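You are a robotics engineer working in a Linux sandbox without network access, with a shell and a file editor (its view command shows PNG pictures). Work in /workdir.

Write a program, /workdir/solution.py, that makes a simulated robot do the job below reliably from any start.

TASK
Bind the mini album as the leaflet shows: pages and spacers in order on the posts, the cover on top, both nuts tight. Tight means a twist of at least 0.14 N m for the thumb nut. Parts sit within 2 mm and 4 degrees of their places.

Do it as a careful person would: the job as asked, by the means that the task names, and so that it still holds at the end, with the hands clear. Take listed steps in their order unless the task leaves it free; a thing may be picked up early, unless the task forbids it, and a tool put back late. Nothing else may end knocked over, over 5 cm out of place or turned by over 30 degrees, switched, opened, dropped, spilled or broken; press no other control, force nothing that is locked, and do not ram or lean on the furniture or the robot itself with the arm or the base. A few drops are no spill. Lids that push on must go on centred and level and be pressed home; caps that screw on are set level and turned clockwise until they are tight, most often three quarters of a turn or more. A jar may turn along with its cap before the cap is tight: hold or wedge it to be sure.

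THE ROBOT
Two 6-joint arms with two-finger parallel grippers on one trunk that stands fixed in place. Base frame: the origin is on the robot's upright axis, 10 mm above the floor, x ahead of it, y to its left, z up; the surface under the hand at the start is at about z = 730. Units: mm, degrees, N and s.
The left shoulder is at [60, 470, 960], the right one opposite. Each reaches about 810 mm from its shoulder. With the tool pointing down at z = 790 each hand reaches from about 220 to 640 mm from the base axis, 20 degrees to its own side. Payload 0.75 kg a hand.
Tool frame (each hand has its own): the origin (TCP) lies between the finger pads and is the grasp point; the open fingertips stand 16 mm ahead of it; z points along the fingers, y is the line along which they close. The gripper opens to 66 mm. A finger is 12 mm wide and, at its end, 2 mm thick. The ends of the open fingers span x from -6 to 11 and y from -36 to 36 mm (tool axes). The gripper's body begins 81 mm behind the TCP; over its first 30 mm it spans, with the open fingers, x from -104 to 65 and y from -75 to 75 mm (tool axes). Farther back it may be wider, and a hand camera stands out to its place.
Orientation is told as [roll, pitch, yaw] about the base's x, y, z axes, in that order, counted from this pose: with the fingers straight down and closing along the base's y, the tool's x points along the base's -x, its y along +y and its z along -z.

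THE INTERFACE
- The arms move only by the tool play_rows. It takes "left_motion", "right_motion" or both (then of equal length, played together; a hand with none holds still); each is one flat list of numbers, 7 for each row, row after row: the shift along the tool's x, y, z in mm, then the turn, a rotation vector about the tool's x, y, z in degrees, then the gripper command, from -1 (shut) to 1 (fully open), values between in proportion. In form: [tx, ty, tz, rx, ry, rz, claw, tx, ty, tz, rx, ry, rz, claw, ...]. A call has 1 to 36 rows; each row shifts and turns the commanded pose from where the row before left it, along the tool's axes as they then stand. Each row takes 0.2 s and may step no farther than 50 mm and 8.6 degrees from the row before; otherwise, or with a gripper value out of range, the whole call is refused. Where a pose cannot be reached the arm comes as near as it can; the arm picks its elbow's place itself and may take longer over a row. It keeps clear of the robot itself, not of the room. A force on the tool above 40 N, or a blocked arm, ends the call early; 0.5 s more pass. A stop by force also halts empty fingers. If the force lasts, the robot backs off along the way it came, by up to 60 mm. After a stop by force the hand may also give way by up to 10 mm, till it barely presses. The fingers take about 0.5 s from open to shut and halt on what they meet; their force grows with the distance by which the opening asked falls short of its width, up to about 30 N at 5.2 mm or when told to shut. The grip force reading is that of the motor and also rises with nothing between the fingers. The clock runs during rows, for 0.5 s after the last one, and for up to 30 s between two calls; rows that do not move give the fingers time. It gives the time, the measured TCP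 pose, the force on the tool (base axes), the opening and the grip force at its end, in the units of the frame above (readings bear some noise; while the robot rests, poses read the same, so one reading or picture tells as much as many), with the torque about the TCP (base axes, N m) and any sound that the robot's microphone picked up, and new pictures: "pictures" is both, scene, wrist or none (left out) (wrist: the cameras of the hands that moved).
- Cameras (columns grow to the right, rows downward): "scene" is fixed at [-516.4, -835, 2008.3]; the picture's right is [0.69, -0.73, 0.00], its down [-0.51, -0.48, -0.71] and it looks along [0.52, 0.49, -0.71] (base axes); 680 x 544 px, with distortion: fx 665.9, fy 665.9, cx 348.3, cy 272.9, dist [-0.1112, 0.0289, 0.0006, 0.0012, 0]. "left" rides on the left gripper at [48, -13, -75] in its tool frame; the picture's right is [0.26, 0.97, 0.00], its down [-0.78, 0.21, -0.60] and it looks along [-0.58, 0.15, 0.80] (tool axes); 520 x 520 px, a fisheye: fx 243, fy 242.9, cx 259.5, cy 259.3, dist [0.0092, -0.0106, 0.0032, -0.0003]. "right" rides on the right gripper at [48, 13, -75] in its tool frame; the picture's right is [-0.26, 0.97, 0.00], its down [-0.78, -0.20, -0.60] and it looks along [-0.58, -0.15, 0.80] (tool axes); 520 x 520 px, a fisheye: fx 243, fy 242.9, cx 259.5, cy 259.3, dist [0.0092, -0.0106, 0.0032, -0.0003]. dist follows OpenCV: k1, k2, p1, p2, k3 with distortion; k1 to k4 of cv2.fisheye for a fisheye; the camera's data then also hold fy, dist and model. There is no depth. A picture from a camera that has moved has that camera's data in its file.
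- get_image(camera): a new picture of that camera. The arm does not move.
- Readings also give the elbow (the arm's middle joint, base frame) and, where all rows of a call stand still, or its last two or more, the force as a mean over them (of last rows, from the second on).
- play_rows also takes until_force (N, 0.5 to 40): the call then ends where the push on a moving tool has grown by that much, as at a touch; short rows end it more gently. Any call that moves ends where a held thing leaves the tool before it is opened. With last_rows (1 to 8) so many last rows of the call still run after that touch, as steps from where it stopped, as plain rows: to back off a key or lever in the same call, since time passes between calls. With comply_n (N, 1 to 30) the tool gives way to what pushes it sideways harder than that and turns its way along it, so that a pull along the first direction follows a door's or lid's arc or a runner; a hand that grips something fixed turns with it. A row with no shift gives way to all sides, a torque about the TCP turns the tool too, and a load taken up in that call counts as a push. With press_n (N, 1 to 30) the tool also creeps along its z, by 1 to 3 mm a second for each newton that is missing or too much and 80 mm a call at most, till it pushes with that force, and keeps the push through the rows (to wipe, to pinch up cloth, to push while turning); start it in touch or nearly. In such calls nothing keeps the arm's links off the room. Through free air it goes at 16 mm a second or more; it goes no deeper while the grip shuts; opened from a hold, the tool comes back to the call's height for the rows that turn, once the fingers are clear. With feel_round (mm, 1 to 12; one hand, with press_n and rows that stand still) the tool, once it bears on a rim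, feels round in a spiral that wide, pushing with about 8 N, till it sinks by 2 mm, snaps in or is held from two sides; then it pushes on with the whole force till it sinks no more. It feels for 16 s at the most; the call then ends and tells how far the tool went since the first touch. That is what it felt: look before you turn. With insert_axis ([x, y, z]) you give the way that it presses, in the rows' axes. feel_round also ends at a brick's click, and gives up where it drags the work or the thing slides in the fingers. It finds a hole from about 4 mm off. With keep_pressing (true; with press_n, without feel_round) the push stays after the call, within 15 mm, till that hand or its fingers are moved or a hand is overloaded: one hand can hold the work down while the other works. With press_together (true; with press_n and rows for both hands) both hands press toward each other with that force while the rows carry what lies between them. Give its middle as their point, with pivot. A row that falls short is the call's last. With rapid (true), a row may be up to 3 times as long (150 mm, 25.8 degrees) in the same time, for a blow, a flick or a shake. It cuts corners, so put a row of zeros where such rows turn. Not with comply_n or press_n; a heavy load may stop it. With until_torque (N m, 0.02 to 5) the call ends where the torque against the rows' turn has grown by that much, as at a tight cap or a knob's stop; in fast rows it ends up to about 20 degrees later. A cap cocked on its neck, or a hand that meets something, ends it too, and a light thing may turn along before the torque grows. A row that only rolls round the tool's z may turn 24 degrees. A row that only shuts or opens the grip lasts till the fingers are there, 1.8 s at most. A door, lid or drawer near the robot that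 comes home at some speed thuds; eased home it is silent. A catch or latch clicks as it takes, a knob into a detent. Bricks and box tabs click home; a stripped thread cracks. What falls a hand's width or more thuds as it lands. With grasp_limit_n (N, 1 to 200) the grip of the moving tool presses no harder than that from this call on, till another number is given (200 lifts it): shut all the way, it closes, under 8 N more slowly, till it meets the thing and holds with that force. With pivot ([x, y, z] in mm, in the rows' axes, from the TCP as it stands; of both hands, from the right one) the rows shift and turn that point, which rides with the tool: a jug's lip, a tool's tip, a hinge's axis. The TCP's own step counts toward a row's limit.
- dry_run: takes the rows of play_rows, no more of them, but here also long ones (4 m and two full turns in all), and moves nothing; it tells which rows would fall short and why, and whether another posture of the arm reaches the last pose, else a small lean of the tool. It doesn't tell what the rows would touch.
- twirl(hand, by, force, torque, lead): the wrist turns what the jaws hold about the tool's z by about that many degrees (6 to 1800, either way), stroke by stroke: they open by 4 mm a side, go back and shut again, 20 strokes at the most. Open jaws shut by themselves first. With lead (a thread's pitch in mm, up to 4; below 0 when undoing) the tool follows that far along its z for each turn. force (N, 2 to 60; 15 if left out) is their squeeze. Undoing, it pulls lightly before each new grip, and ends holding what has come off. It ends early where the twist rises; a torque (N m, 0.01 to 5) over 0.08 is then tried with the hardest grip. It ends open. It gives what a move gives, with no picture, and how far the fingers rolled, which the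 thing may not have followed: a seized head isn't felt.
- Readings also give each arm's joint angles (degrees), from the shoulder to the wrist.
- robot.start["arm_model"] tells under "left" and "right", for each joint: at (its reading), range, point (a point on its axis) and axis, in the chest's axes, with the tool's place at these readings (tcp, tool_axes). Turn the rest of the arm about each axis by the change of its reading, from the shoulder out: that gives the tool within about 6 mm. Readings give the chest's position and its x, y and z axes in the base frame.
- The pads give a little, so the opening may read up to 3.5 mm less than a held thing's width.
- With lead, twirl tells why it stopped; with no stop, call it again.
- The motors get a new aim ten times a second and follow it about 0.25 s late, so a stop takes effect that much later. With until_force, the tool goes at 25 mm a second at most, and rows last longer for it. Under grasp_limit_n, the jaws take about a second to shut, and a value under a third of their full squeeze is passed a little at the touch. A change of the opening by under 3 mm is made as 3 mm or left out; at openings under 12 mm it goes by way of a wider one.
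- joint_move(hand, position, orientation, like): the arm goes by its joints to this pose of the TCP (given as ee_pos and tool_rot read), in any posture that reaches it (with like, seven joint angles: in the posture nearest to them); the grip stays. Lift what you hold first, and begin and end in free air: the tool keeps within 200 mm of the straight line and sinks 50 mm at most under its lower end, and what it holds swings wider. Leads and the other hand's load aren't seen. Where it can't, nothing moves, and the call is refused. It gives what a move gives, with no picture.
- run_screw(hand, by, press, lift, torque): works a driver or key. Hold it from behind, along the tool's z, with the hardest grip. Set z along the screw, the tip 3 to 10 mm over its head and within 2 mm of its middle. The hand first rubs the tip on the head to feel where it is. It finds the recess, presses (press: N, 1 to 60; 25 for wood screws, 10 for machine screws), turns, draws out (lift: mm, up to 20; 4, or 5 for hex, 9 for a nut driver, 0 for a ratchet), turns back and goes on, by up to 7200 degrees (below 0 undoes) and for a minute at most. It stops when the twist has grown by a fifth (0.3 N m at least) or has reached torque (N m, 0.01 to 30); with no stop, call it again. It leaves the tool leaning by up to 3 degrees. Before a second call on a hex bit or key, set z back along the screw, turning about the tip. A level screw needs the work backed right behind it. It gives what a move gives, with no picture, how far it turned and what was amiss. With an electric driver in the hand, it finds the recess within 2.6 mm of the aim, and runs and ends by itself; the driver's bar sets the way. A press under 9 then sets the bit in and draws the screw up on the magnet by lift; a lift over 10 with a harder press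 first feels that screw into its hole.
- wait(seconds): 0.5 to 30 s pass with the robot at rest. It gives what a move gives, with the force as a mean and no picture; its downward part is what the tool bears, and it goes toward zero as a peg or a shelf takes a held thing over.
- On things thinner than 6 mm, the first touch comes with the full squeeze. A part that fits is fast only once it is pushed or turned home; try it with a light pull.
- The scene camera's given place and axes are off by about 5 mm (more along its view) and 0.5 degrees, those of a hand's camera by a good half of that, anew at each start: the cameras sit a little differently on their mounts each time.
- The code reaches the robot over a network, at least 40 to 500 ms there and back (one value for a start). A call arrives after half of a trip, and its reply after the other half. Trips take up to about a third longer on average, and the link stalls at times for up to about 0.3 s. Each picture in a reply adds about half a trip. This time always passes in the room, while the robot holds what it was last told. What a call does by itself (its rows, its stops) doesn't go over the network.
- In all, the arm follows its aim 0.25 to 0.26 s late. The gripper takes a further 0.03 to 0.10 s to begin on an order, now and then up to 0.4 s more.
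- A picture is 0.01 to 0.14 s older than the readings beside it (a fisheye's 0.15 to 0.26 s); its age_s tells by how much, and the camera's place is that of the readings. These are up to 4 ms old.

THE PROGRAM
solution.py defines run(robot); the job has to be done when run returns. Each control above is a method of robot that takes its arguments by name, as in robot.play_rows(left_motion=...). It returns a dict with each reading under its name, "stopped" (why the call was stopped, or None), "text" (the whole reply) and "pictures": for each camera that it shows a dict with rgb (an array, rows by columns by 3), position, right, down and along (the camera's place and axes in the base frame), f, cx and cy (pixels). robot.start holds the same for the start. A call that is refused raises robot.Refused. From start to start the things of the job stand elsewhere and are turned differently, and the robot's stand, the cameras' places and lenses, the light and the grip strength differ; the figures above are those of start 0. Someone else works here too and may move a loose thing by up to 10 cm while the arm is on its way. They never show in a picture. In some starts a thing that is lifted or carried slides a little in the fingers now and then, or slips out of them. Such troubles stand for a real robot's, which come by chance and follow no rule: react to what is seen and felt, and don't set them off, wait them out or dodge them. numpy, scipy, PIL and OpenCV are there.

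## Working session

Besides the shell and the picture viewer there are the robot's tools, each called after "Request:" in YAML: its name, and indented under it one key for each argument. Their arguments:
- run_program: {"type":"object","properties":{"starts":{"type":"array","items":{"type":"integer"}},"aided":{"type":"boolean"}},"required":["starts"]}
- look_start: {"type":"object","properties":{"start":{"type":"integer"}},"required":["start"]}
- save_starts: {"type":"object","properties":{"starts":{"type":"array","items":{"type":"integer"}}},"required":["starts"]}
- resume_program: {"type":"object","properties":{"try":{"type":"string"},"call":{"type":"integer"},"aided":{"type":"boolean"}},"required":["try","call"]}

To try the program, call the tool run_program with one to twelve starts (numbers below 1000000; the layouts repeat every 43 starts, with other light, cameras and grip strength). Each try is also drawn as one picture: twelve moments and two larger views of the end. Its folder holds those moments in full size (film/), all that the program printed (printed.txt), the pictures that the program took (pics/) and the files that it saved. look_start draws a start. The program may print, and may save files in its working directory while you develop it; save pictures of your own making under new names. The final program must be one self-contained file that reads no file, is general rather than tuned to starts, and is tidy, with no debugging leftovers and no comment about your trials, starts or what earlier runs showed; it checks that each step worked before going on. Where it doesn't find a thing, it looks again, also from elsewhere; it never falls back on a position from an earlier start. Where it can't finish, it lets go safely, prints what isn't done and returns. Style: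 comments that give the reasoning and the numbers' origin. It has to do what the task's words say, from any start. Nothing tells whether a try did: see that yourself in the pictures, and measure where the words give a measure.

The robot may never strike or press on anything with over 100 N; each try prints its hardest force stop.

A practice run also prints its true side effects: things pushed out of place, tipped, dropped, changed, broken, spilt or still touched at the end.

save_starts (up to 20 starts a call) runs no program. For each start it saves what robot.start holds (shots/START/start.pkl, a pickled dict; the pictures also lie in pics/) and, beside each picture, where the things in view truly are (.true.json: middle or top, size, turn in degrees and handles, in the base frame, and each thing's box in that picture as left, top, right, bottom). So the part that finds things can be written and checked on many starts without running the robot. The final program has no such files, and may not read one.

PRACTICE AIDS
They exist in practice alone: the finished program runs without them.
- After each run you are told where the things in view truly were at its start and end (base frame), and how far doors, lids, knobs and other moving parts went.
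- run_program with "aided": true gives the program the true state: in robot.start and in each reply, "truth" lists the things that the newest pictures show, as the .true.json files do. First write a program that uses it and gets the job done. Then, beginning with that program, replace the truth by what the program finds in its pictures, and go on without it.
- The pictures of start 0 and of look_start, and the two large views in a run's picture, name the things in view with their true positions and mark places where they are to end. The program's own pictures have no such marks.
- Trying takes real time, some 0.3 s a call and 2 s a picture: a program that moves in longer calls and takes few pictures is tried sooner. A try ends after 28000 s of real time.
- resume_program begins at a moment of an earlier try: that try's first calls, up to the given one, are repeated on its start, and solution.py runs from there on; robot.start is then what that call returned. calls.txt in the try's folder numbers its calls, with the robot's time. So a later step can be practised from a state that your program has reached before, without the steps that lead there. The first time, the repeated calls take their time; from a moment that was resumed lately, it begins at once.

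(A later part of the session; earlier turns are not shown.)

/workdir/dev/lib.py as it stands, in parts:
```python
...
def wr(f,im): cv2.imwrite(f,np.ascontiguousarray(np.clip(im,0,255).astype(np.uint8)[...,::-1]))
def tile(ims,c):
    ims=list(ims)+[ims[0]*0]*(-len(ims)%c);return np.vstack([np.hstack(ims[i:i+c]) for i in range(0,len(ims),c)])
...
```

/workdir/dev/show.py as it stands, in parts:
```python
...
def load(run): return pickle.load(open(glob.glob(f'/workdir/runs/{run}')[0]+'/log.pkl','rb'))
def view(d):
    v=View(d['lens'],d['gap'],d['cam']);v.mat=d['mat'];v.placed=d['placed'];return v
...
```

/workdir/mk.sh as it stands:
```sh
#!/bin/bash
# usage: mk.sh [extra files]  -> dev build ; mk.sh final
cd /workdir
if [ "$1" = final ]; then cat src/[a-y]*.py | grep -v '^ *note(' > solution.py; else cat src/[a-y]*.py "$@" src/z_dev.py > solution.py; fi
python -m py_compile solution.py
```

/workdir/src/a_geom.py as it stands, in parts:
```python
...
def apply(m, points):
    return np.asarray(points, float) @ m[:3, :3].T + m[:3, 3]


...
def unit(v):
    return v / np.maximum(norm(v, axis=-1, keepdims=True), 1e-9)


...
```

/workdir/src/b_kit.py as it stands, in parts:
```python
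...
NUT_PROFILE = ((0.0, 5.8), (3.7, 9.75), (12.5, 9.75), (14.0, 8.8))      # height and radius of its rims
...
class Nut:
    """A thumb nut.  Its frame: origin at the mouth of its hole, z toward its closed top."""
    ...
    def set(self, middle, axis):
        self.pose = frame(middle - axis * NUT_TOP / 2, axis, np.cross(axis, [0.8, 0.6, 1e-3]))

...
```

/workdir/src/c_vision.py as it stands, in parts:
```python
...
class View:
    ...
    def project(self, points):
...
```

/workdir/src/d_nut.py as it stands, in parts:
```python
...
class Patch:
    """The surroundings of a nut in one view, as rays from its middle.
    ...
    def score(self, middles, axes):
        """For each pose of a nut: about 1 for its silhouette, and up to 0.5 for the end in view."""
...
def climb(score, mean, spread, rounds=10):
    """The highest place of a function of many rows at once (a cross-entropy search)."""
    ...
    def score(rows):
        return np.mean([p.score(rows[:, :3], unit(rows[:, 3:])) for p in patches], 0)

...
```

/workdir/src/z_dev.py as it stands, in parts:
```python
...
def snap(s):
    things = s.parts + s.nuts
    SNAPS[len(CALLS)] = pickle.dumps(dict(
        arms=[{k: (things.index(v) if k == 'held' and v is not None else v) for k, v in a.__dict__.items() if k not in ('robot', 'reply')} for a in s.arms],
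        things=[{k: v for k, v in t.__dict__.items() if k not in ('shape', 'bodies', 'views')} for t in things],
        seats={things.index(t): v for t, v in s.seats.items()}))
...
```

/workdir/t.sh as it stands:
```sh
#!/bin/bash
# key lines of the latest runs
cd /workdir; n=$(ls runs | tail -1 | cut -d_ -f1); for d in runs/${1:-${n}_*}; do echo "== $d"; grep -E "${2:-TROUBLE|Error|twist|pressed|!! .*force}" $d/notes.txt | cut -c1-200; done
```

```bash
cd /workdir && sed -i "s/if k not in ('robot', 'reply')/if k not in ('robot', 'reply', 'other')/" src/z_dev.py && ./mk.sh && ./t.sh '037*' 'nuts|spot' | head -50
```

```text
== runs/037_start11
[c4 v1]   spot [ 191.81 -142.19    7.  ] 1.00 0.89 392.59
[c4 v1]   spot [-105.66  188.77   -2.  ] 0.88 1.07 383.33
[c4 v1]   nuts [(array([-105.66,  188.77,   -2.  ]), np.float64(0.87)), (array([ 191.81, -142.19,    7.  ]), np.float64(0.69))]
== runs/037_start4
[c4 v1]   spot [ 135.95 -130.16    7.  ] 0.98 0.55 458.46
[c4 v1]   spot [  97.81 -143.22    7.  ] 0.97 0.73 435.46
[c4 v1]   spot [ -50.57 -143.5     7.  ] 0.83 0.09 353.85
[c4 v1]   spot [ 23.22 144.44   7.  ] 0.68 0.08 402.31
[c4 v1]   spot [  7.09 112.34   7.  ] 0.59 0.15 381.81
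[c4 v1]   spot [  98.56 -143.25    7.  ] 1.00 1.39 309.68
[c4 v1]   spot [ 136.8  -130.15    7.  ] 1.00 1.35 301.16
[c4 v1]   spot [ 168.52 -211.85   -2.  ] 0.46 -0.53 321.75
[c4 v1]   spot [ 234.69 -288.6    -2.  ] 0.42 0.10 356.67
[c4 v1]   spot [-375.55 -179.28   -2.  ] 0.30 0.04 636.59
[c4 v1]   nuts [(array([  98.56, -143.25,    7.  ]), np.float64(1.72)), (array([ 136.8 , -130.15,    7.  ]), np.float64(1.5))]
== runs/037_start5
[c6 v3]   spot [-174.43  192.32   -2.  ] 0.90 0.77 345.51
[c6 v3]   spot [-21.6  -80.84   7.  ] 1.00 1.09 328.33
[c6 v3]   spot [ 204.37 -222.21   -2.  ] 0.57 0.05 364.54
[c6 v3]   spot [ 75.2  224.91  -2.  ] 0.39 -0.17 403.39
[c6 v3]   spot [-40.42 139.47   7.  ] 0.39 0.07 378.33
[c6 v3]   spot [ 87.07 222.99  -2.  ] 0.37 -0.21 401.03
[c6 v3]   nuts [(array([-21.6 , -80.84,   7.  ]), np.float64(0.89)), (array([-174.43,  192.32,   -2.  ]), np.float64(0.57))]
== runs/037_start6
[c4 v1]   spot [133.5 164.2   7. ] 0.93 0.90 429.22
[c4 v1]   spot [-208.29  179.52   -2.  ] 0.91 0.83 390.96
[c4 v1]   nuts [(array([133.5, 164.2,   7. ]), np.float64(0.7)), (array([-208.29,  179.52,   -2.  ]), np.float64(0.63))]
```

Request:
run_program:
  starts: [5,6,11,4]

```text
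start 5: the program ran to its end; ended at 707 s after 297 calls; force stops 0; side effects: none; picture: runs/038_start5/film.png
truly, at the start (base frame, mm): album back cover middle [465.0, -78.0, 772.0], turned -93.0 degrees; album page middle [502.0, -285.0, 760.0], turned -93.0 degrees; spacer strip middle [354.0, 132.0, 759.0], turned -93.0 degrees; album page middle [430.0, 129.0, 760.0], turned -93.0 degrees; spacer strip middle [336.0, -277.0, 759.0], turned -93.0 degrees; album page middle [520.0, 125.0, 759.0], turned -93.0 degrees; album front cover middle [416.0, -281.0, 759.0], turned -93.0 degrees; thumb nut middle [325.0, -49.0, 756.0], turned -64.0 degrees; thumb nut middle [606.0, 89.0, 747.0], turned 178.0 degrees; album project board middle [405.0, -75.0, 749.0], turned -93.0 degrees
truly, at the end (base frame, mm): album back cover middle [282.0, 7.0, 764.0], turned -91.0 degrees; album page middle [278.0, 7.0, 755.0], turned -91.0 degrees; album page middle [278.0, 7.0, 761.0], turned -91.0 degrees; album page middle [279.0, 8.0, 766.0], turned -92.0 degrees; album front cover middle [282.0, 6.0, 769.0], turned -91.0 degrees; thumb nut middle [287.0, -138.0, 756.0], turned -58.0 degrees; thumb nut middle [318.0, 111.0, 756.0], turned -137.0 degrees; battery light bar middle [446.0, -668.0, 757.0], turned -94.0 degrees; tree layer middle [493.0, -671.0, 799.0], turned -94.0 degrees; album project board middle [405.0, -75.0, 749.0], turned -93.0 degrees; scalloped mount middle [541.0, -674.0, 799.0], turned -94.0 degrees; grass layer middle [592.0, -677.0, 799.0], turned -94.0 degrees
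Trying again: the right arm was stopped (stopped in row 5 (right hand): the held thing left the tool; the commanded pose is now the measured one).
Trying again: the left arm was stopped (stopped in row 6 (left hand): the held thing left the tool; the commanded pose is now the measured one).
Trying again: the left arm was stopped (stopped in row 5 (left hand): the held thing left the tool; the commanded pose is now the measured one).
Trying again: a nut is not where it was.
Trying again: the nut slid in the fingers.
Not done: 2 of the 2 nuts not tight; the nut slid in the fingers.

start 6: the program ran to its end; ended at 731 s after 317 calls; force stops 0; side effects: none; picture: runs/038_start6/film.png
truly, at the start (base frame, mm): album back cover middle [442.0, 90.0, 766.0], turned -98.0 degrees; album page middle [458.0, -120.0, 754.0], turned -98.0 degrees; spacer strip middle [353.0, 310.0, 752.0], turned -98.0 degrees; album page middle [428.0, 299.0, 754.0], turned -98.0 degrees; spacer strip middle [293.0, -96.0, 752.0], turned -98.0 degrees; album page middle [517.0, 286.0, 752.0], turned -98.0 degrees; album front cover middle [372.0, -107.0, 752.0], turned -98.0 degrees; thumb nut middle [525.0, -58.0, 750.0], turned 98.0 degrees; thumb nut middle [588.0, 277.0, 743.0], turned -79.0 degrees; album project board middle [382.0, 98.0, 742.0], turned -98.0 degrees; album leaflet middle [727.0, 5.0, 867.0], turned -104.0 degrees
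truly, at the end (base frame, mm): album back cover middle [270.0, 93.0, 758.0], turned -104.0 degrees; album page middle [266.0, 94.0, 749.0], turned -104.0 degrees; album page middle [266.0, 94.0, 755.0], turned -104.0 degrees; album page middle [267.0, 94.0, 760.0], turned -104.0 degrees; album front cover middle [270.0, 93.0, 762.0], turned -104.0 degrees; thumb nut middle [274.0, 35.0, 771.0], turned 146.0 degrees; thumb nut middle [301.0, 142.0, 771.0], turned -158.0 degrees; tree layer middle [422.0, -499.0, 793.0], turned -98.0 degrees; scalloped mount middle [469.0, -506.0, 793.0], turned -98.0 degrees; battery light bar middle [376.0, -492.0, 751.0], turned -98.0 degrees; grass layer middle [519.0, -513.0, 793.0], turned -98.0 degrees; sky layer middle [564.0, -520.0, 793.0], turned -98.0 degrees; light box case middle [416.0, -705.0, 796.0], turned -98.0 degrees; album project board middle [382.0, 99.0, 742.0], turned -98.0 degrees
The album is bound and both nuts are tight.

start 11: the program ran to its end; ended at 581 s after 245 calls; force stops 0; side effects: none; picture: runs/038_start11/film.png
truly, at the start (base frame, mm): album back cover middle [282.0, 180.0, 764.0], turned 116.0 degrees; album page middle [559.0, -2.0, 760.0], turned -76.0 degrees; spacer strip middle [299.0, 356.0, 759.0], turned -76.0 degrees; album page middle [373.0, 374.0, 760.0], turned -76.0 degrees; spacer strip middle [397.0, -42.0, 759.0], turned -76.0 degrees; album page middle [460.0, 396.0, 759.0], turned -76.0 degrees; album front cover middle [475.0, -23.0, 759.0], turned -76.0 degrees; thumb nut middle [564.0, 319.0, 747.0], turned 94.0 degrees; thumb nut middle [315.0, -49.0, 756.0], turned 50.0 degrees; album project board middle [406.0, 171.0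, 749.0], turned -76.0 degrees; album leaflet middle [743.0, 128.0, 873.0], turned -75.0 degrees
truly, at the end (base frame, mm): album back cover middle [326.0, -7.0, 764.0], turned -77.0 degrees; album page middle [323.0, -8.0, 755.0], turned -77.0 degrees; album page middle [323.0, -8.0, 761.0], turned -77.0 degrees; album page middle [323.0, -8.0, 766.0], turned -77.0 degrees; album front cover middle [326.0, -7.0, 769.0], turned -77.0 degrees; thumb nut middle [342.0, 115.0, 756.0], turned -163.0 degrees; thumb nut middle [399.0, 69.0, 756.0], turned 67.0 degrees; album project board middle [406.0, 171.0, 749.0], turned -76.0 degrees; battery light bar middle [623.0, -378.0, 757.0], turned -76.0 degrees; tree layer middle [669.0, -367.0, 799.0], turned -76.0 degrees; scalloped mount middle [715.0, -355.0, 799.0], turned -76.0 degrees
Trying again: the nut slid in the fingers.
Trying again: the nut slid in the fingers.
Trying again: the nut slid in the fingers.
Trying again: the nut slid in the fingers.
Not done: 2 of the 2 nuts not tight; the nut slid in the fingers.

start 4: the program ran to its end; ended at 778 s after 368 calls; force stops 0; side effects: none; picture: runs/038_start4/film.png
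truly, at the start (base frame, mm): album back cover middle [488.0, 20.0, 764.0], turned -76.0 degrees; album page middle [585.0, -167.0, 752.0], turned -76.0 degrees; spacer strip middle [321.0, 188.0, 750.0], turned -76.0 degrees; album page middle [395.0, 207.0, 752.0], turned -76.0 degrees; spacer strip middle [423.0, -209.0, 750.0], turned -76.0 degrees; album page middle [482.0, 230.0, 750.0], turned -76.0 degrees; album front cover middle [501.0, -189.0, 750.0], turned -76.0 degrees; thumb nut middle [316.0, -126.0, 747.0], turned -164.0 degrees; thumb nut middle [339.0, -160.0, 747.0], turned 20.0 degrees; album project board middle [430.0, 5.0, 740.0], turned -76.0 degrees
truly, at the end (base frame, mm): album back cover middle [317.0, 3.0, 756.0], turned -75.0 degrees; album page middle [314.0, 2.0, 747.0], turned -75.0 degrees; album page middle [314.0, 3.0, 753.0], turned -75.0 degrees; album page middle [314.0, 3.0, 757.0], turned -75.0 degrees; album front cover middle [317.0, 4.0, 760.0], turned -75.0 degrees; thumb nut middle [320.0, 61.0, 770.0], turned 55.0 degrees; thumb nut middle [348.0, -45.0, 768.0], turned 100.0 degrees; battery light bar middle [653.0, -542.0, 749.0], turned -76.0 degrees; tree layer middle [698.0, -530.0, 791.0], turned -76.0 degrees
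Trying again: the left arm was stopped (stopped in row 9 (left hand): the held thing left the tool; the commanded pose is now the measured one).
Trying again: the album is not where it was.
Trying again: the nut is not on its post.
Trying again: the nut is not on its post.
The album is bound and both nuts are tight.
```

```bash
cd /workdir && sed -n '/# add_nut/,$p' runs/038_start11/notes.txt | cut -c1-190 | head -120
```

```text
[c165 v61] # add_nut
[c168 v64]   examine 3 [-105.77  188.8    -2.9 ] [-0.    0.02  1.  ] 1.35
[c168 v64]   plan thumb nut inf None
[c168 v64]   plan thumb nut 9.97 ('left', array([-105.9 ,  186.51,   -5.22,    4.06,    3.85,  -93.07]), array([ 40.  , -76.  ,   0.  ,  -0.  ,   0.  , 154.11]))
[c169 v65]   nut 0.89 [-105.55  188.29   -2.  ] [ 0.22 -0.52  0.  ]
[c170 v66]   nut 1.13 [-106.05  189.15   -2.  ] [-0.5   0.86 -0.  ]
[c171 v66]   at [ 0.32  1.2  -1.6   0.01  0.06 -0.38]
[c172 v67]   nut 1.23 [ 0.31  0.69 -2.05] [ 2.25  0.69 -4.83]
[c174 v68]   nut 1.03 [-2.88  0.26  1.46] [-3.19  0.26  3.51]
[c180 v71]   examine 3 [ 39.6  -76.9    6.67] [-0.06  0.09  0.99] 1.36
[c180 v71]   plan thumb nut 0.63 ('left', array([ 40.56, -76.61,   3.  ,   0.  ,   0.  ,  16.87]), array([ 39.6 , -76.9 ,   0.  ,   0.  ,   0.  ,  36.87]))
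[c181 v72]   nut 1.21 [ 39.58 -76.43   7.  ] [-0.02  0.47  0.  ]
[c182 v73]   nut 1.35 [ 39.03 -76.55   7.  ] [-0.55 -0.13  0.  ]
[c184 v73]   at [ 0.7  -0.25  0.49 -0.1  -0.1  -0.02]
[c185 v74]   nut 1.12 [-2.19 -0.06  3.61] [-0.39 -0.06  0.  ]
[c186 v74] # thread
[c187 v75]   nut 1.27 [-0.17  0.41  0.22] [ 2.02  0.41 -3.38]
[c187 v75]   album 0.96 0.90 [ 0.13 -0.26  0.08 -0.    0.01  0.11]
[c188 v76]   nut 1.32 [-0.24  0.46  0.23] [-0.08  0.46  0.01]
[c188 v76] TROUBLE the nut slid in the fingers ['run', 'work', 'g', 'add_nut', 'g', 'thread']
[c194 v77]   album 0.93 0.87 [ 0.29 -0.07  0.34  0.02 -0.04 -0.23]
[c194 v77] # add_nut
[c198 v80]   examine 3 [ 40.12 -76.48   6.75] [-0.05  0.05  1.  ] 1.36
[c198 v80]   plan thumb nut 0.62 ('left', array([ 41.08, -76.19,   3.  ,   0.  ,   0.  ,  16.87]), array([ 40.12, -76.48,   0.  ,   0.  ,   0.  ,  36.87]))
[c199 v81]   nut 1.22 [ 40.06 -76.1    7.  ] [-0.06  0.38  0.  ]
[c200 v82]   nut 1.34 [ 39.53 -76.08   7.  ] [-0.53  0.02  0.  ]
[c201 v82]   at [ 0.17  0.96 -0.56  0.11 -0.05 -0.12]
[c202 v83]   nut 1.10 [-0.95 -0.02  5.69] [-0.11 -0.02 -0.  ]
[c203 v83] # thread
[c204 v84]   nut 1.25 [0.78 0.5  1.88] [ 1.73  0.5  -3.81]
[c204 v84]   album 0.94 0.90 [-0.02  0.27  0.06 -0.    0.02  0.26]
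[c205 v85]   nut 1.25 [0.78 0.25 1.88] [0.01 0.25 0.  ]
[c205 v85] TROUBLE the nut slid in the fingers ['run', 'work', 'g', 'add_nut', 'g', 'thread']
[c211 v86]   album 0.91 0.85 [ 0.02  0.2   0.38  0.02 -0.03 -0.42]
[c211 v86] # add_nut
[c215 v89]   examine 3 [ 39.11 -76.67   6.62] [-0.09  0.09  0.99] 1.36
[c215 v89]   plan thumb nut 0.62 ('left', array([ 40.07, -76.38,   3.  ,   0.  ,   0.  ,  16.87]), array([ 39.11, -76.67,   0.  ,   0.  ,   0.  ,  36.87]))
[c216 v90]   nut 1.22 [ 38.85 -76.12   7.  ] [-0.26  0.55  0.  ]
[c217 v91]   nut 1.32 [ 38.47 -76.22   7.  ] [-0.38 -0.1   0.  ]
[c219 v91]   at [-0.38  0.07 -0.25 -0.19  0.26  0.07]
[c220 v92]   nut 1.15 [-1.61 -0.02  4.45] [-0.45 -0.02 -0.01]
[c221 v92] # thread
[c222 v93]   nut 1.20 [ 1.57  0.45 -0.27] [ 3.18  0.45 -4.72]
[c222 v93]   album 0.93 0.82 [-0.02 -0.14  0.07 -0.    0.01  0.39]
[c223 v94]   nut 1.28 [ 1.33  0.71 -0.24] [-0.24  0.71  0.02]
[c223 v94] TROUBLE the nut slid in the fingers ['run', 'work', 'g', 'add_nut', 'g', 'thread']
[c229 v95]   album 0.92 0.87 [-0.02  0.25  0.38  0.03 -0.05 -0.52]
[c229 v95] # add_nut
[c233 v98]   examine 3 [ 39.16 -76.35   6.55] [-0.11  0.06  0.99] 1.35
[c233 v98]   plan thumb nut 0.63 ('left', array([ 40.12, -76.06,   3.  ,   0.  ,   0.  ,  16.87]), array([ 39.16, -76.35,   0.  ,   0.  ,   0.  ,  36.87]))
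[c234 v99]   nut 1.20 [ 38.83 -75.96   7.  ] [-0.33  0.39  0.  ]
[c235 v100]   nut 1.37 [ 38.31 -76.05   7.  ] [-0.52 -0.09  0.  ]
[c236 v100]   at [-0.    0.42 -1.44  0.1   0.09 -0.21]
[c237 v101]   nut 1.15 [-1.76 -0.03  5.37] [-0.58 -0.03 -0.01]
[c238 v101] # thread
[c239 v102]   nut 1.08 [1.45 1.03 0.69] [ 3.21  1.03 -4.68]
[c239 v102]   album 0.90 0.79 [-0.04 -0.26  0.05 -0.    0.01  0.51]
[c240 v103]   nut 1.25 [1.05 0.57 0.68] [-0.4   0.57 -0.01]
[c240 v103] TROUBLE the nut slid in the fingers ['run', 'work', 'g', 'add_nut', 'g', 'thread']
[c245 v103] cpu 16.43
```

```bash
cd /workdir && sed -n '/# add_nut/,$p' runs/038_start5/notes.txt | cut -c1-210 | head -120; grep -B12 -m1 TROUBLE runs/038_start5/notes.txt | cut -c1-200
```

```text
[c160 v67] # add_nut
[c164 v70]   examine 3 [-172.58  193.89   -2.34] [ 0.06  0.02 -1.  ] 1.40
[c164 v70]   plan thumb nut 211.86 ('left', array([-169.87,  198.04,   -5.21,   19.82,  -36.61,   54.46]), array([-182.1 ,  -99.56,   11.77, -119.7 ,   57.23,  110.81]))
[c165 v71]   nut 1.41 [-173.11  193.64   -2.  ] [-0.53 -0.25  0.  ]
[c166 v72]   nut 1.33 [-173.21  192.89   -2.  ] [-0.1  -0.75  0.  ]
[c167 v72]   at [ 0.86 -0.12  0.17  0.1  -0.    0.18]
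[c168 v73]   nut 1.10 [-4.32 -1.03  4.71] [-0.52 -1.03 -0.01]
[c170 v74]   nut 0.85 [-4.36  0.32  4.69] [-0.03  0.32 -0.01]
[c176 v77]   examine 3 [-186.94  -93.5     8.36] [ 0.36 -0.21  0.91] 0.78
[c176 v77]   plan thumb nut 3.56 ('left', array([-185.93,  -94.14,    4.51,    6.25,   24.16,  -30.71]), array([-188.  ,  -96.  ,   -0.  ,    0.  ,    0.  ,  108.94]))
[c177 v78]   nut 0.73 [-186.64  -93.39    8.36] [0.31 0.11 0.  ]
[c178 v79]   nut 0.67 [-186.52  -93.73    8.36] [ 0.12 -0.34 -0.  ]
[c179 v79]   at [ 0.94 -0.3  -0.72 -0.04  0.07  0.04]
[c180 v80]   nut 0.60 [  5.86   2.46 -11.66] [  9.68   2.46 -15.37]
[c182 v81]   nut 0.38 [  9.27   3.53 -18.17] [ 3.4   3.53 -6.51]
[c188 v84]   examine 3 [-190.87 -100.67    6.4 ] [0.2  0.44 0.87] 0.86
[c188 v84]   plan thumb nut 4.51 ('left', array([-190.41,  -99.9 ,    2.46,  -16.96,   25.57,   62.05]), array([-188.  ,  -96.  ,    0.  ,    0.  ,    0.  ,    8.96]))
[c189 v85]   nut 0.50 [-191.69 -101.14    6.4 ] [-0.82 -0.47 -0.  ]
[c190 v86]   nut 0.58 [-191.52 -100.74    6.4 ] [0.17 0.4  0.  ]
[c192 v86]   at [ 1.   -0.12  0.84  0.01 -0.3   0.  ]
[c193 v87]   nut 0.79 [ 2.11  0.97 -8.74] [  5.79   0.97 -11.38]
[c195 v88]   nut 0.56 [ 10.1    2.36 -25.82] [  7.99   2.36 -17.08]
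[c201 v91]   examine 3 [-200.59 -101.49    8.08] [ 0.09  0.01 -1.  ] 1.39
[c201 v91]   plan thumb nut 211.63 ('left', array([-196.03, -103.43,    3.79,   -8.07,  -39.45,  -22.18]), array([-182.09,  -99.55,   11.77, -104.67,  -27.07,   63.59]))
[c202 v92]   nut 1.44 [-200.9  -101.68    7.  ] [-0.3  -0.19 -0.  ]
[c203 v93]   nut 1.33 [-201.14 -101.55    7.  ] [-0.24  0.12  0.  ]
[c204 v93]   at [ 0.87  1.02  0.44  0.37 -0.16 -0.11]
[c205 v94]   nut 0.92 [-1.12  1.46 -0.49] [ 2.39  1.46 -5.13]
[c207 v94]    !! play_rows stopped in row 6 (left hand): the held thing left the tool; the commanded pose is now the measured one {'stopped in row 6 (left hand)': 'the held thing left the tool; the commanded po
[c207 v94] TROUBLE the left arm was stopped (stopped in row 6 (left hand): the held thing left the tool; the commanded pose is now the measured one) ['run', 'work', 'g', 'add_nut', 'fetch_nut', 'shift', 'carry'
[c208 v95]   album 0.92 0.78 [-0.33 -0.49  0.46 -0.    0.01  0.01]
[c208 v95] # add_nut
[c211 v98]   examine 3 [-198.15  -92.97    7.52] [-0.03  0.06 -1.  ] 1.41
[c211 v98]   plan thumb nut 211.73 ('left', array([-194.53,  -96.36,    3.79,  -15.04,  -38.06,  -41.33]), array([-182.09,  -99.55,   11.77,  -95.35,  -43.48,   49.82]))
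[c212 v99]   nut 1.45 [-197.75  -92.96    7.  ] [0.4  0.01 0.  ]
[c213 v100]   nut 1.35 [-198.3   -92.72    7.  ] [-0.54  0.25  0.  ]
[c214 v100]   at [0.39 0.29 0.07 0.27 0.14 0.  ]
[c215 v101]   nut 1.06 [-3.58  0.78  3.84] [-0.54  0.78 -0.03]
[c216 v101]    !! play_rows stopped in row 5 (left hand): the held thing left the tool; the commanded pose is now the measured one {'stopped in row 5 (left hand)': 'the held thing left the tool; the commanded p
[c216 v101] TROUBLE the left arm was stopped (stopped in row 5 (left hand): the held thing left the tool; the commanded pose is now the measured one) ['run', 'work', 'g', 'add_nut', 'fetch_nut', 'shift', 'carry
[c218 v102]   album 0.91 0.76 [ 0.73  0.37  0.53 -0.   -0.01 -0.21]
[c218 v102] # add_nut
[c221 v105]   examine 3 [-198.3   -92.7     8.12] [ 0.06  0.05 -1.  ] 1.40
[c221 v105]   plan thumb nut 211.45 ('left', array([-194.67,  -96.09,    3.79,  -15.04,  -38.06,  -41.33]), array([-178.11,  -99.58,   11.77,  -95.43,  -43.2 ,   49.6 ]))
[c222 v106]   nut 1.43 [-198.07  -92.79    7.  ] [ 0.22 -0.09  0.  ]
[c223 v107]   nut 1.34 [-198.75  -92.24    7.  ] [-0.68  0.55  0.  ]
[c224 v107]   at [ 0.87  0.18 -0.06 -0.02  0.01 -0.22]
[c225 v108]   nut 0.88 [ 0.36  1.25 -3.01] [ 3.73  1.25 -7.25]
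[c227 v109]   nut 1.06 [-1.95  0.72  1.05] [-2.3   0.72  4.06]
[c233 v112]   examine 3 [-182.76  -95.96    9.88] [0.53 0.07 0.84] 0.79
[c233 v112]   plan thumb nut 7.22 ('left', array([-181.66,  -95.63,    5.91,   -0.82,   27.41,   10.87]), array([-184.  ,  -96.  ,    0.  ,    0.  ,    0.  ,   68.72]))
[c234 v113]   nut 0.73 [-182.69  -95.86    9.88] [ 0.07  0.1  -0.  ]
[c235 v114]   nut 0.73 [-182.9   -95.9     9.88] [-0.21 -0.03  0.  ]
[c236 v114]   at [ 0.11 -0.75 -0.09 -0.14  0.21  0.03]
[c237 v115]   nut 0.86 [  5.68   1.87 -11.11] [  8.88   1.87 -14.32]
[c239 v116]   nut 0.86 [ 12.06   4.   -24.11] [  6.37   4.   -12.99]
[c245 v119]   examine 3 [-189.89 -113.65    5.91] [0.98 0.13 0.13] 0.04
[c245 v119] TROUBLE a nut is not where it was ['run', 'work', 'g', 'add_nut', 'fetch_nut', 'examine']
[c247 v120]   album 0.94 0.82 [ 0.11 -0.25  0.46 -0.   -0.01  0.12]
[c248 v121]   spot [  68.68 -115.86    7.  ] 1.00 1.17 302.51
[c250 v122]   spot [  68.27 -115.08    7.  ] 1.00 1.22 247.00
[c250 v122]   spot [ -27.24 -217.59   -2.  ] 0.60 -0.68 311.06
[c250 v122]   spot [ 86.68 227.74  -2.  ] 0.47 -0.39 395.04
[c250 v122]   spot [ 77.94 229.08  -2.  ] 0.44 -0.34 396.20
[c254 v124]   spot [ 76.3  223.57  -2.  ] 0.43 -0.22 331.40
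[c254 v124]   spot [ 71.22 224.73  -2.  ] 0.42 -0.02 334.22
[c254 v124]   spot [104.53  19.08  15.  ] 0.23 -0.75 232.43
[c254 v124]   spot [101.23  73.35   7.  ] 0.21 -0.64 247.00
[c256 v125]   spot [-191.2  -120.16    7.  ] 0.93 0.83 209.91
[c256 v125]   spot [  70.81 -118.09    7.  ] 0.46 0.42 315.56
[c256 v125]   spot [-72.48  20.45   7.  ] 0.25 -0.56 270.13
[c256 v125]   nuts [(array([  68.27, -115.08,    7.  ]), np.float64(2.22)), (array([-191.2 , -120.16,    7.  ]), np.float64(0.63))]
[c256 v125] # add_nut
[c259 v128]   examine 3 [-192.19 -121.67    9.59] [0.48 0.38 0.79] 0.86
[c259 v128]   plan thumb nut 6.76 ('left', array([-191.18, -121.02,    5.53,  -10.19,   26.59,   35.81]), array([-184.  ,  -96.  ,    0.  ,    0.  ,   -0.  ,   38.71]))
[c260 v129]   nut 0.82 [-192.55 -122.18    9.59] [-0.36 -0.52  0.  ]
[c261 v130]   nut 0.83 [-192.7  -122.09    9.59] [-0.15  0.09  0.  ]
[c262 v130]   at [-0.23  0.03 -1.87  0.11  0.28 -0.02]
[c263 v131]   nut 1.04 [ 6.04  2.13 -8.5 ] [  8.97   2.13 -13.31]
[c265 v132]   nut 0.80 [ 5.05  2.31 -8.68] [-0.98  2.31 -0.18]
[c271 v135]   examine 3 [-184.3  -107.18   11.44] [-0.98  0.19  0.04] 0.81
[c271 v135]   plan thumb nut 41.08 ('left', array([-184.7 , -106.89,    6.37,  -61.6 ,    2.58,  157.44]), array([-184.  ,  -96.  ,    0.  ,   -0.  ,   -0.  , -121.28]))
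[c272 v136]   nut 0.67 [-184.13 -106.91   11.44] [0.17 0.27 0.  ]
[c273 v137]   nut 0.72 [-183.97 -106.49   11.44] [ 0.16  0.42 -0.  ]
[c274 v137]   at [-0.57 -0.37 -0.83 -0.17 -0.02 -0.44]
[c275 v138]   nut 0.78 [-3.71 -0.21  4.27] [-0.57 -0.21 -0.03]
[c278 v139]   nut 0.91 [-3.68 -0.62  4.27] [ 0.03 -0.62 -0.  ]
[c284 v142]   examine 3 [-180.73  -96.28    6.68] [ 0.05 -0.07  1.  ] 1.38
[c284 v142]   plan thumb nut 0.09 ('left', array([-179.93,  -95.68,    3.  ,    0.  ,    0.  ,   36.87]), array([-180.73,  -96.28,    0.  ,    0.  ,    0.  ,   36.87]))
[c285 v143]   nut 1.23 [-180.3   -96.38    7.  ] [ 0.44 -0.1  -0.  ]
[c286 v144]   nut 1.38 [-180.62  -96.44    7.  ] [-0.32 -0.06  0.  ]
[c288 v144]   at [-1.29  0.63 -2.78 -0.06  0.19  0.3 ]
[c289 v145]   nut 1.21 [-0.04 -0.    6.75] [-0.3  -0.   -0.03]
[c290 v145] # thread
[c291 v146]   nut 1.23 [2.17 0.47 2.75] [ 2.21  0.47 -4.  ]
[c291 v146]   album 0.94 0.87 [ 0.16 -0.29  0.21 -0.   -0.01 -0.02]
[c292 v147]   nut 1.23 [2.21 0.43 2.75] [ 0.04  0.43 -0.01]
[c292 v147] TROUBLE the nut slid in the fingers ['run', 'work', 'g', 'add_nut', 'g', 'thread']
[c297 v147] cpu 28.16
[c10 v7]   nut 1.46 [-22.12 -81.14   7.  ] [ 0.51 -0.29  0.  ]
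[c11 v8]   nut 1.46 [-21.98 -81.06   7.  ] [0.14 0.08 0.  ]
[c13 v8]   at [-0.38 -0.98 -3.65  0.17  0.13 -0.42]
[c14 v9]   nut 1.17 [-2.    0.35  6.77] [ 1.2   0.35 -0.05]
[c16 v10]   nut 1.21 [-2.37  0.23  6.75] [-0.37  0.23 -0.02]
[c19 v10] site [ -76. -120.    0.] 543.86 [ -76. -120.    0.] 543.86 689.41 [-0.13 60.17  7.96  0.01 -0.    0.01]
[c19 v10]   plan back cover 9.25 ('right', array([  -2.83,   60.17,    5.46,    0.  ,    0.01, -179.99]), array([ -76., -120.,    0.,    0.,    0.,    0.]))
[c20 v11]   locate back cover 0.91 0.91 142.33 [ 0.18 -0.14 -0.21 -0.01 -0.02 -0.03]
[c21 v12]   locate back cover 0.90 0.88 147.34 [-0.03 -0.01 -0.11  0.01 -0.02 -0.  ]
[c25 v12]   at [-0.73 -1.87  0.34 -0.12  0.23 -0.25]
[c26 v13]   held 0.86 0.85 [ 0.15  1.32  0.17  0.12  0.08 -0.02]
[c28 v13]    !! play_rows stopped in row 5 (right hand): the held thing left the tool; the commanded pose is now the measured one {'stopped in row 5 (right hand)': 'the held thing left the tool; the c
[c28 v13] TROUBLE the right arm was stopped (stopped in row 5 (right hand): the held thing left the tool; the commanded pose is now the measured one) ['run', 'work', 'g', 'lay_back_cover', 'carry', 'p
```

```bash
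cd /workdir && cat dev/show.py; python dev/show.py 038_start5 73 74 75 76 77 79 80 81 83 84 87 88 z
```

```text
from lib import *
import functools
@functools.lru_cache
def load(run): return pickle.load(open(glob.glob(f'/workdir/runs/{run}')[0]+'/log.pkl','rb'))
def view(d):
    v=View(d['lens'],d['gap'],d['cam']);v.mat=d['mat'];v.placed=d['placed'];return v
if __name__=='__main__':
    ims=[];opt=[a for a in sys.argv[1:] if a[0].isalpha()];k=2 if 'z' in opt else 1
    for a in sys.argv[1:]:
        if a in opt: continue
        if '_' in a: V=load(a)['views'];run=a.split('start')[-1];continue
        i=int(a);d=V[i];im=cv2.resize(d['lens']['rgb'],None,fx=k,fy=k,interpolation=cv2.INTER_CUBIC)
        if 'f' in opt:
            for f in d['fits'][-1:] if 'l' in opt else d['fits']:
                if not f['mat'] or 'm' in opt: dots(im,f['px'][f['found']],(0,255,0),k);dots(im,f['px'][~f['found']],(255,0,0),k)
        im=im[220:660,280:760] if k==2 else im[:440]
        ims.append(label(np.ascontiguousarray(im),f"s{run} v{i%len(V)} c{d['call']} {d['hand']} {'>'.join(d['stack'][-4:-2])}"))
    wr('/workdir/dev/a.png',tile(ims,min(len(ims),3)))
```

View /workdir/dev/a.png

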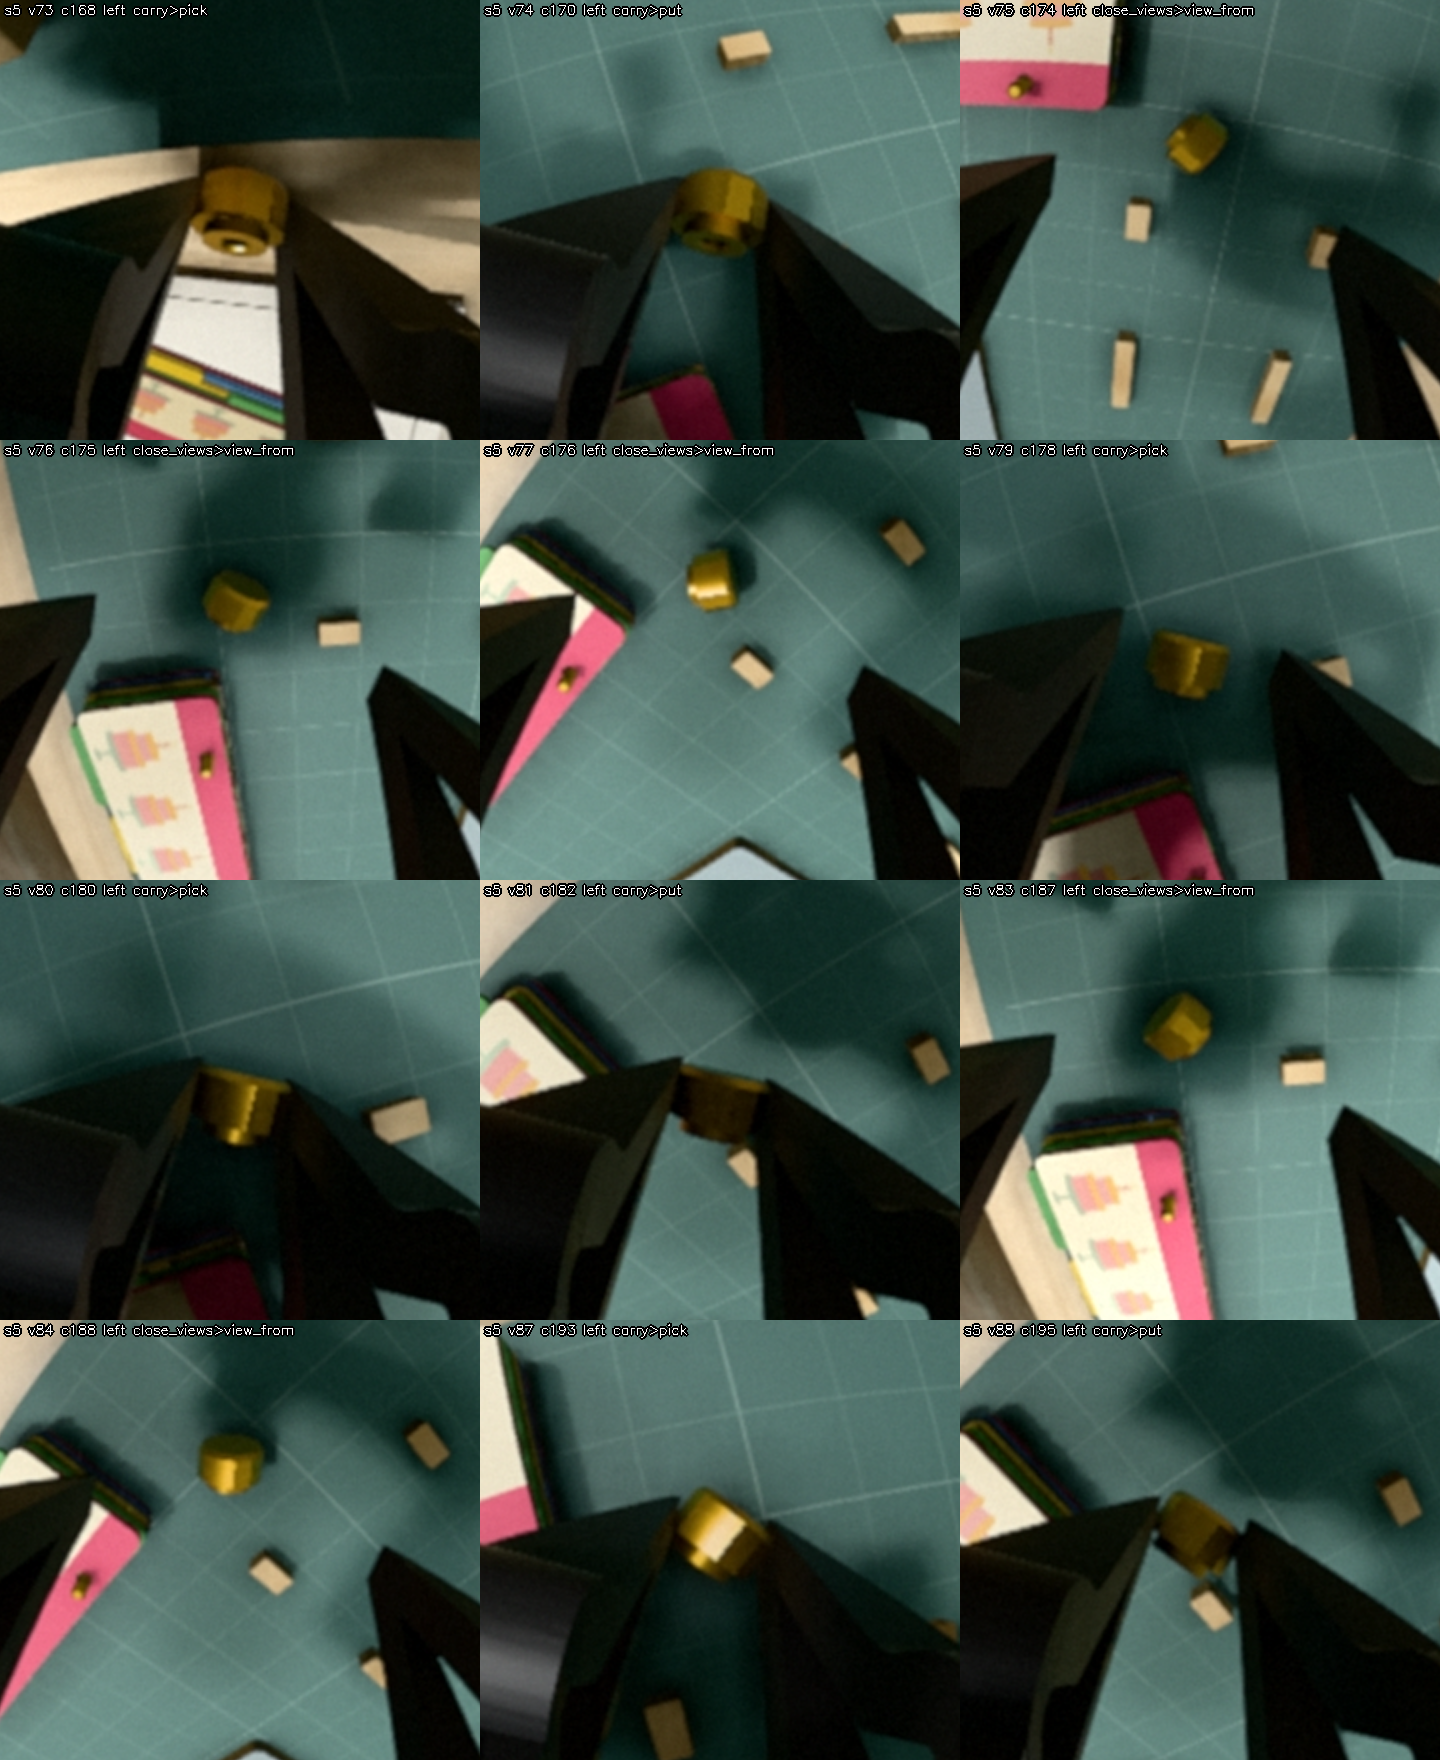

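```bash
cd /workdir/dev && cat lib.py w8.py; cat > x1.py <<'E'
from show import *
V=load('038_start5')['views']
ims=[]
for ids,m in (((75,76,77),(-186.9,-93.5,9.75)),((82,83,84),(-190.9,-100.7,9.75)),((110,111,112),(-182.8,-96,9.75)),((126,127,128),(-192.2,-121.7,9.75))):
    vs=[view(V[i]) for i in ids];m=np.array(m)
    P=[Patch(v,v.mat,m) for v in vs]
    sc=lambda r:np.mean([p.score(r[:,:3],unit(r[:,3:])) for p in P],0)
    res=[climb(sc,np.r_[m,np.cos(a),np.sin(a),0],[1.5,1.5,0,.3,.3,0]) for a in np.radians(range(0,360,60))]
    r,s=max(res,key=lambda x:x[1]);print(r[:3],unit(r[3:]),s,[round(x[1],2) for x in res],[p.score(r[None,:3],unit(r[None,3:]))[0].round(2) for p in P])
    n=Nut(m);n.set(r[:3],unit(r[3:]))
    for v in vs:
        k=8;c=v.project(apply(v.mat,r[:3])).astype(int)
        im=cv2.resize(np.ascontiguousarray(v.lens['rgb'][c[1]-25:c[1]+25,c[0]-25:c[0]+25]),None,fx=k,fy=k,interpolation=cv2.INTER_CUBIC)
        im=np.uint8(255*(im/255)**.7)
        a=np.radians(np.arange(0,360,6))
        for z,rr in NUT_PROFILE:
            px=(v.project(apply(v.mat@n.pose,np.c_[rr*np.cos(a),rr*np.sin(a),0*a+z]))-c+25+.5)*k
            for p in px.astype(int): cv2.circle(im,tuple(map(int,p)),1,(255,0,0),-1)
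        ims.append(im)
wr('a.png',tile(ims,3))
E
python x1.py
```

```text
import sys,pickle,glob,time,json,os
exec(''.join(open(f).read() for f in sorted(glob.glob('/workdir/src/[a-y]*.py'))))
np.set_printoptions(suppress=True,precision=2,linewidth=200)
def wr(f,im): cv2.imwrite(f,np.ascontiguousarray(np.clip(im,0,255).astype(np.uint8)[...,::-1]))
def tile(ims,c):
    ims=list(ims)+[ims[0]*0]*(-len(ims)%c);return np.vstack([np.hstack(ims[i:i+c]) for i in range(0,len(ims),c)])
TIPF=pose(0,0,16)@np.diag([-1.,1,-1,1])
MNT=dict(left=from_six([48,-13,-75,-31.09,-23.88,72.46]),right=from_six([48,13,-75,-25.82,-33.42,100.78]))
def readcam(p):
    u,_,v=np.linalg.svd(np.c_[p['right'],p['down'],p['along']]);M=np.eye(4);M[:3,:3]=u@v;M[:3,3]=p['position'];return M
def mkview(r,h): return View(r['pictures'][h],r[h+'_finger_gap'],inv(MNT[h])@TIPF)
def big(v,k=1): return cv2.resize(v.lens['rgb'],None,fx=k,fy=k,interpolation=cv2.INTER_CUBIC)
def dots(im,U,col,k=1,r=.8):
    for u in U: cv2.circle(im,tuple((((u+.5)*k-.5)*16).astype(int).tolist()),int(r*16),col,-1,cv2.LINE_AA,4)
    return im
def drawfit(im,f,k=1):
    if hasattr(f,'trace'): dots(im,f.trace.pixels[f.found],(0,255,0),k);dots(im,f.trace.pixels[~f.found],(255,0,0),k)
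    return im
def label(im,t): cv2.putText(im,t,(4,14),0,.45,(0,0,0),3);cv2.putText(im,t,(4,14),0,.45,(255,255,255),1);return im
def truths(s):
    T={}
    for c in ['scene','left','right']:
        for t in json.load(open(f'/workdir/shots/{s}/pics/000_{c}.true.json'))['things']: T[(t['name'],tuple(t['centre']))]=t
    b=[t for t in T.values() if t['name']=='album project board'][0]
    return pose(*b['centre'][:2],b['foot_top_z'][1]-8)@rot_z(b['yaw']),list(T.values())
from show import *
import lib
OUT=pickle.load(open('nutviews.pkl','rb'));G=[]
for s,h,vs,nuts in OUT:
    V=[view(d) for d in vs if d['tag']=='nut']
    for k in range(0,len(V),4):
        c,t=min(nuts,key=lambda n:norm(apply(V[k].mat,n[0])));G.append((s,V[k:k+4],c,t))
for s,V,c,t in G:
    o=[]
    for sub in(V,V[:3],V[1:3]):
        t0=time.time();m,a,sc=fit_nut(sub,c+[2,-2,3]);o+=[m-c if sub is V else '',round(np.degrees(np.arccos(a[2]))),round(np.degrees(np.arctan2(a[1],a[0]))),round(sc,2),'|']
    print(s,t,round(m[2],1),*o,round(time.time()-t0,2))
[-184.97  -94.91    9.75] [-0.86  0.51 -0.  ] 0.7064312829405605 [np.float64(0.64), np.float64(0.71), np.float64(0.71), np.float64(0.71), np.float64(0.65), np.float64(0.64)] [np.float64(0.57), np.float64(0.9), np.float64(0.65)]
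[-189.93  -99.23    9.75] [-0.77 -0.64  0.  ] 0.8235856497835377 [np.float64(0.82), np.float64(0.82), np.float64(0.63), np.float64(0.82), np.float64(0.82), np.float64(0.82)] [np.float64(0.73), np.float64(0.83), np.float64(0.92)]
[-180.33  -96.56    9.75] [-0.85  0.52 -0.  ] 0.7245692978874563 [np.float64(0.7), np.float64(0.72), np.float64(0.72), np.float64(0.72), np.float64(0.66), np.float64(0.66)] [np.float64(0.63), np.float64(0.88), np.float64(0.66)]
[-190.23 -121.06    9.75] [-1.    0.08 -0.  ] 0.8283041646373404 [np.float64(0.83), np.float64(0.83), np.float64(0.83), np.float64(0.83), np.float64(0.83), np.float64(0.8)] [np.float64(0.72), np.float64(1.02), np.float64(0.75)]
```

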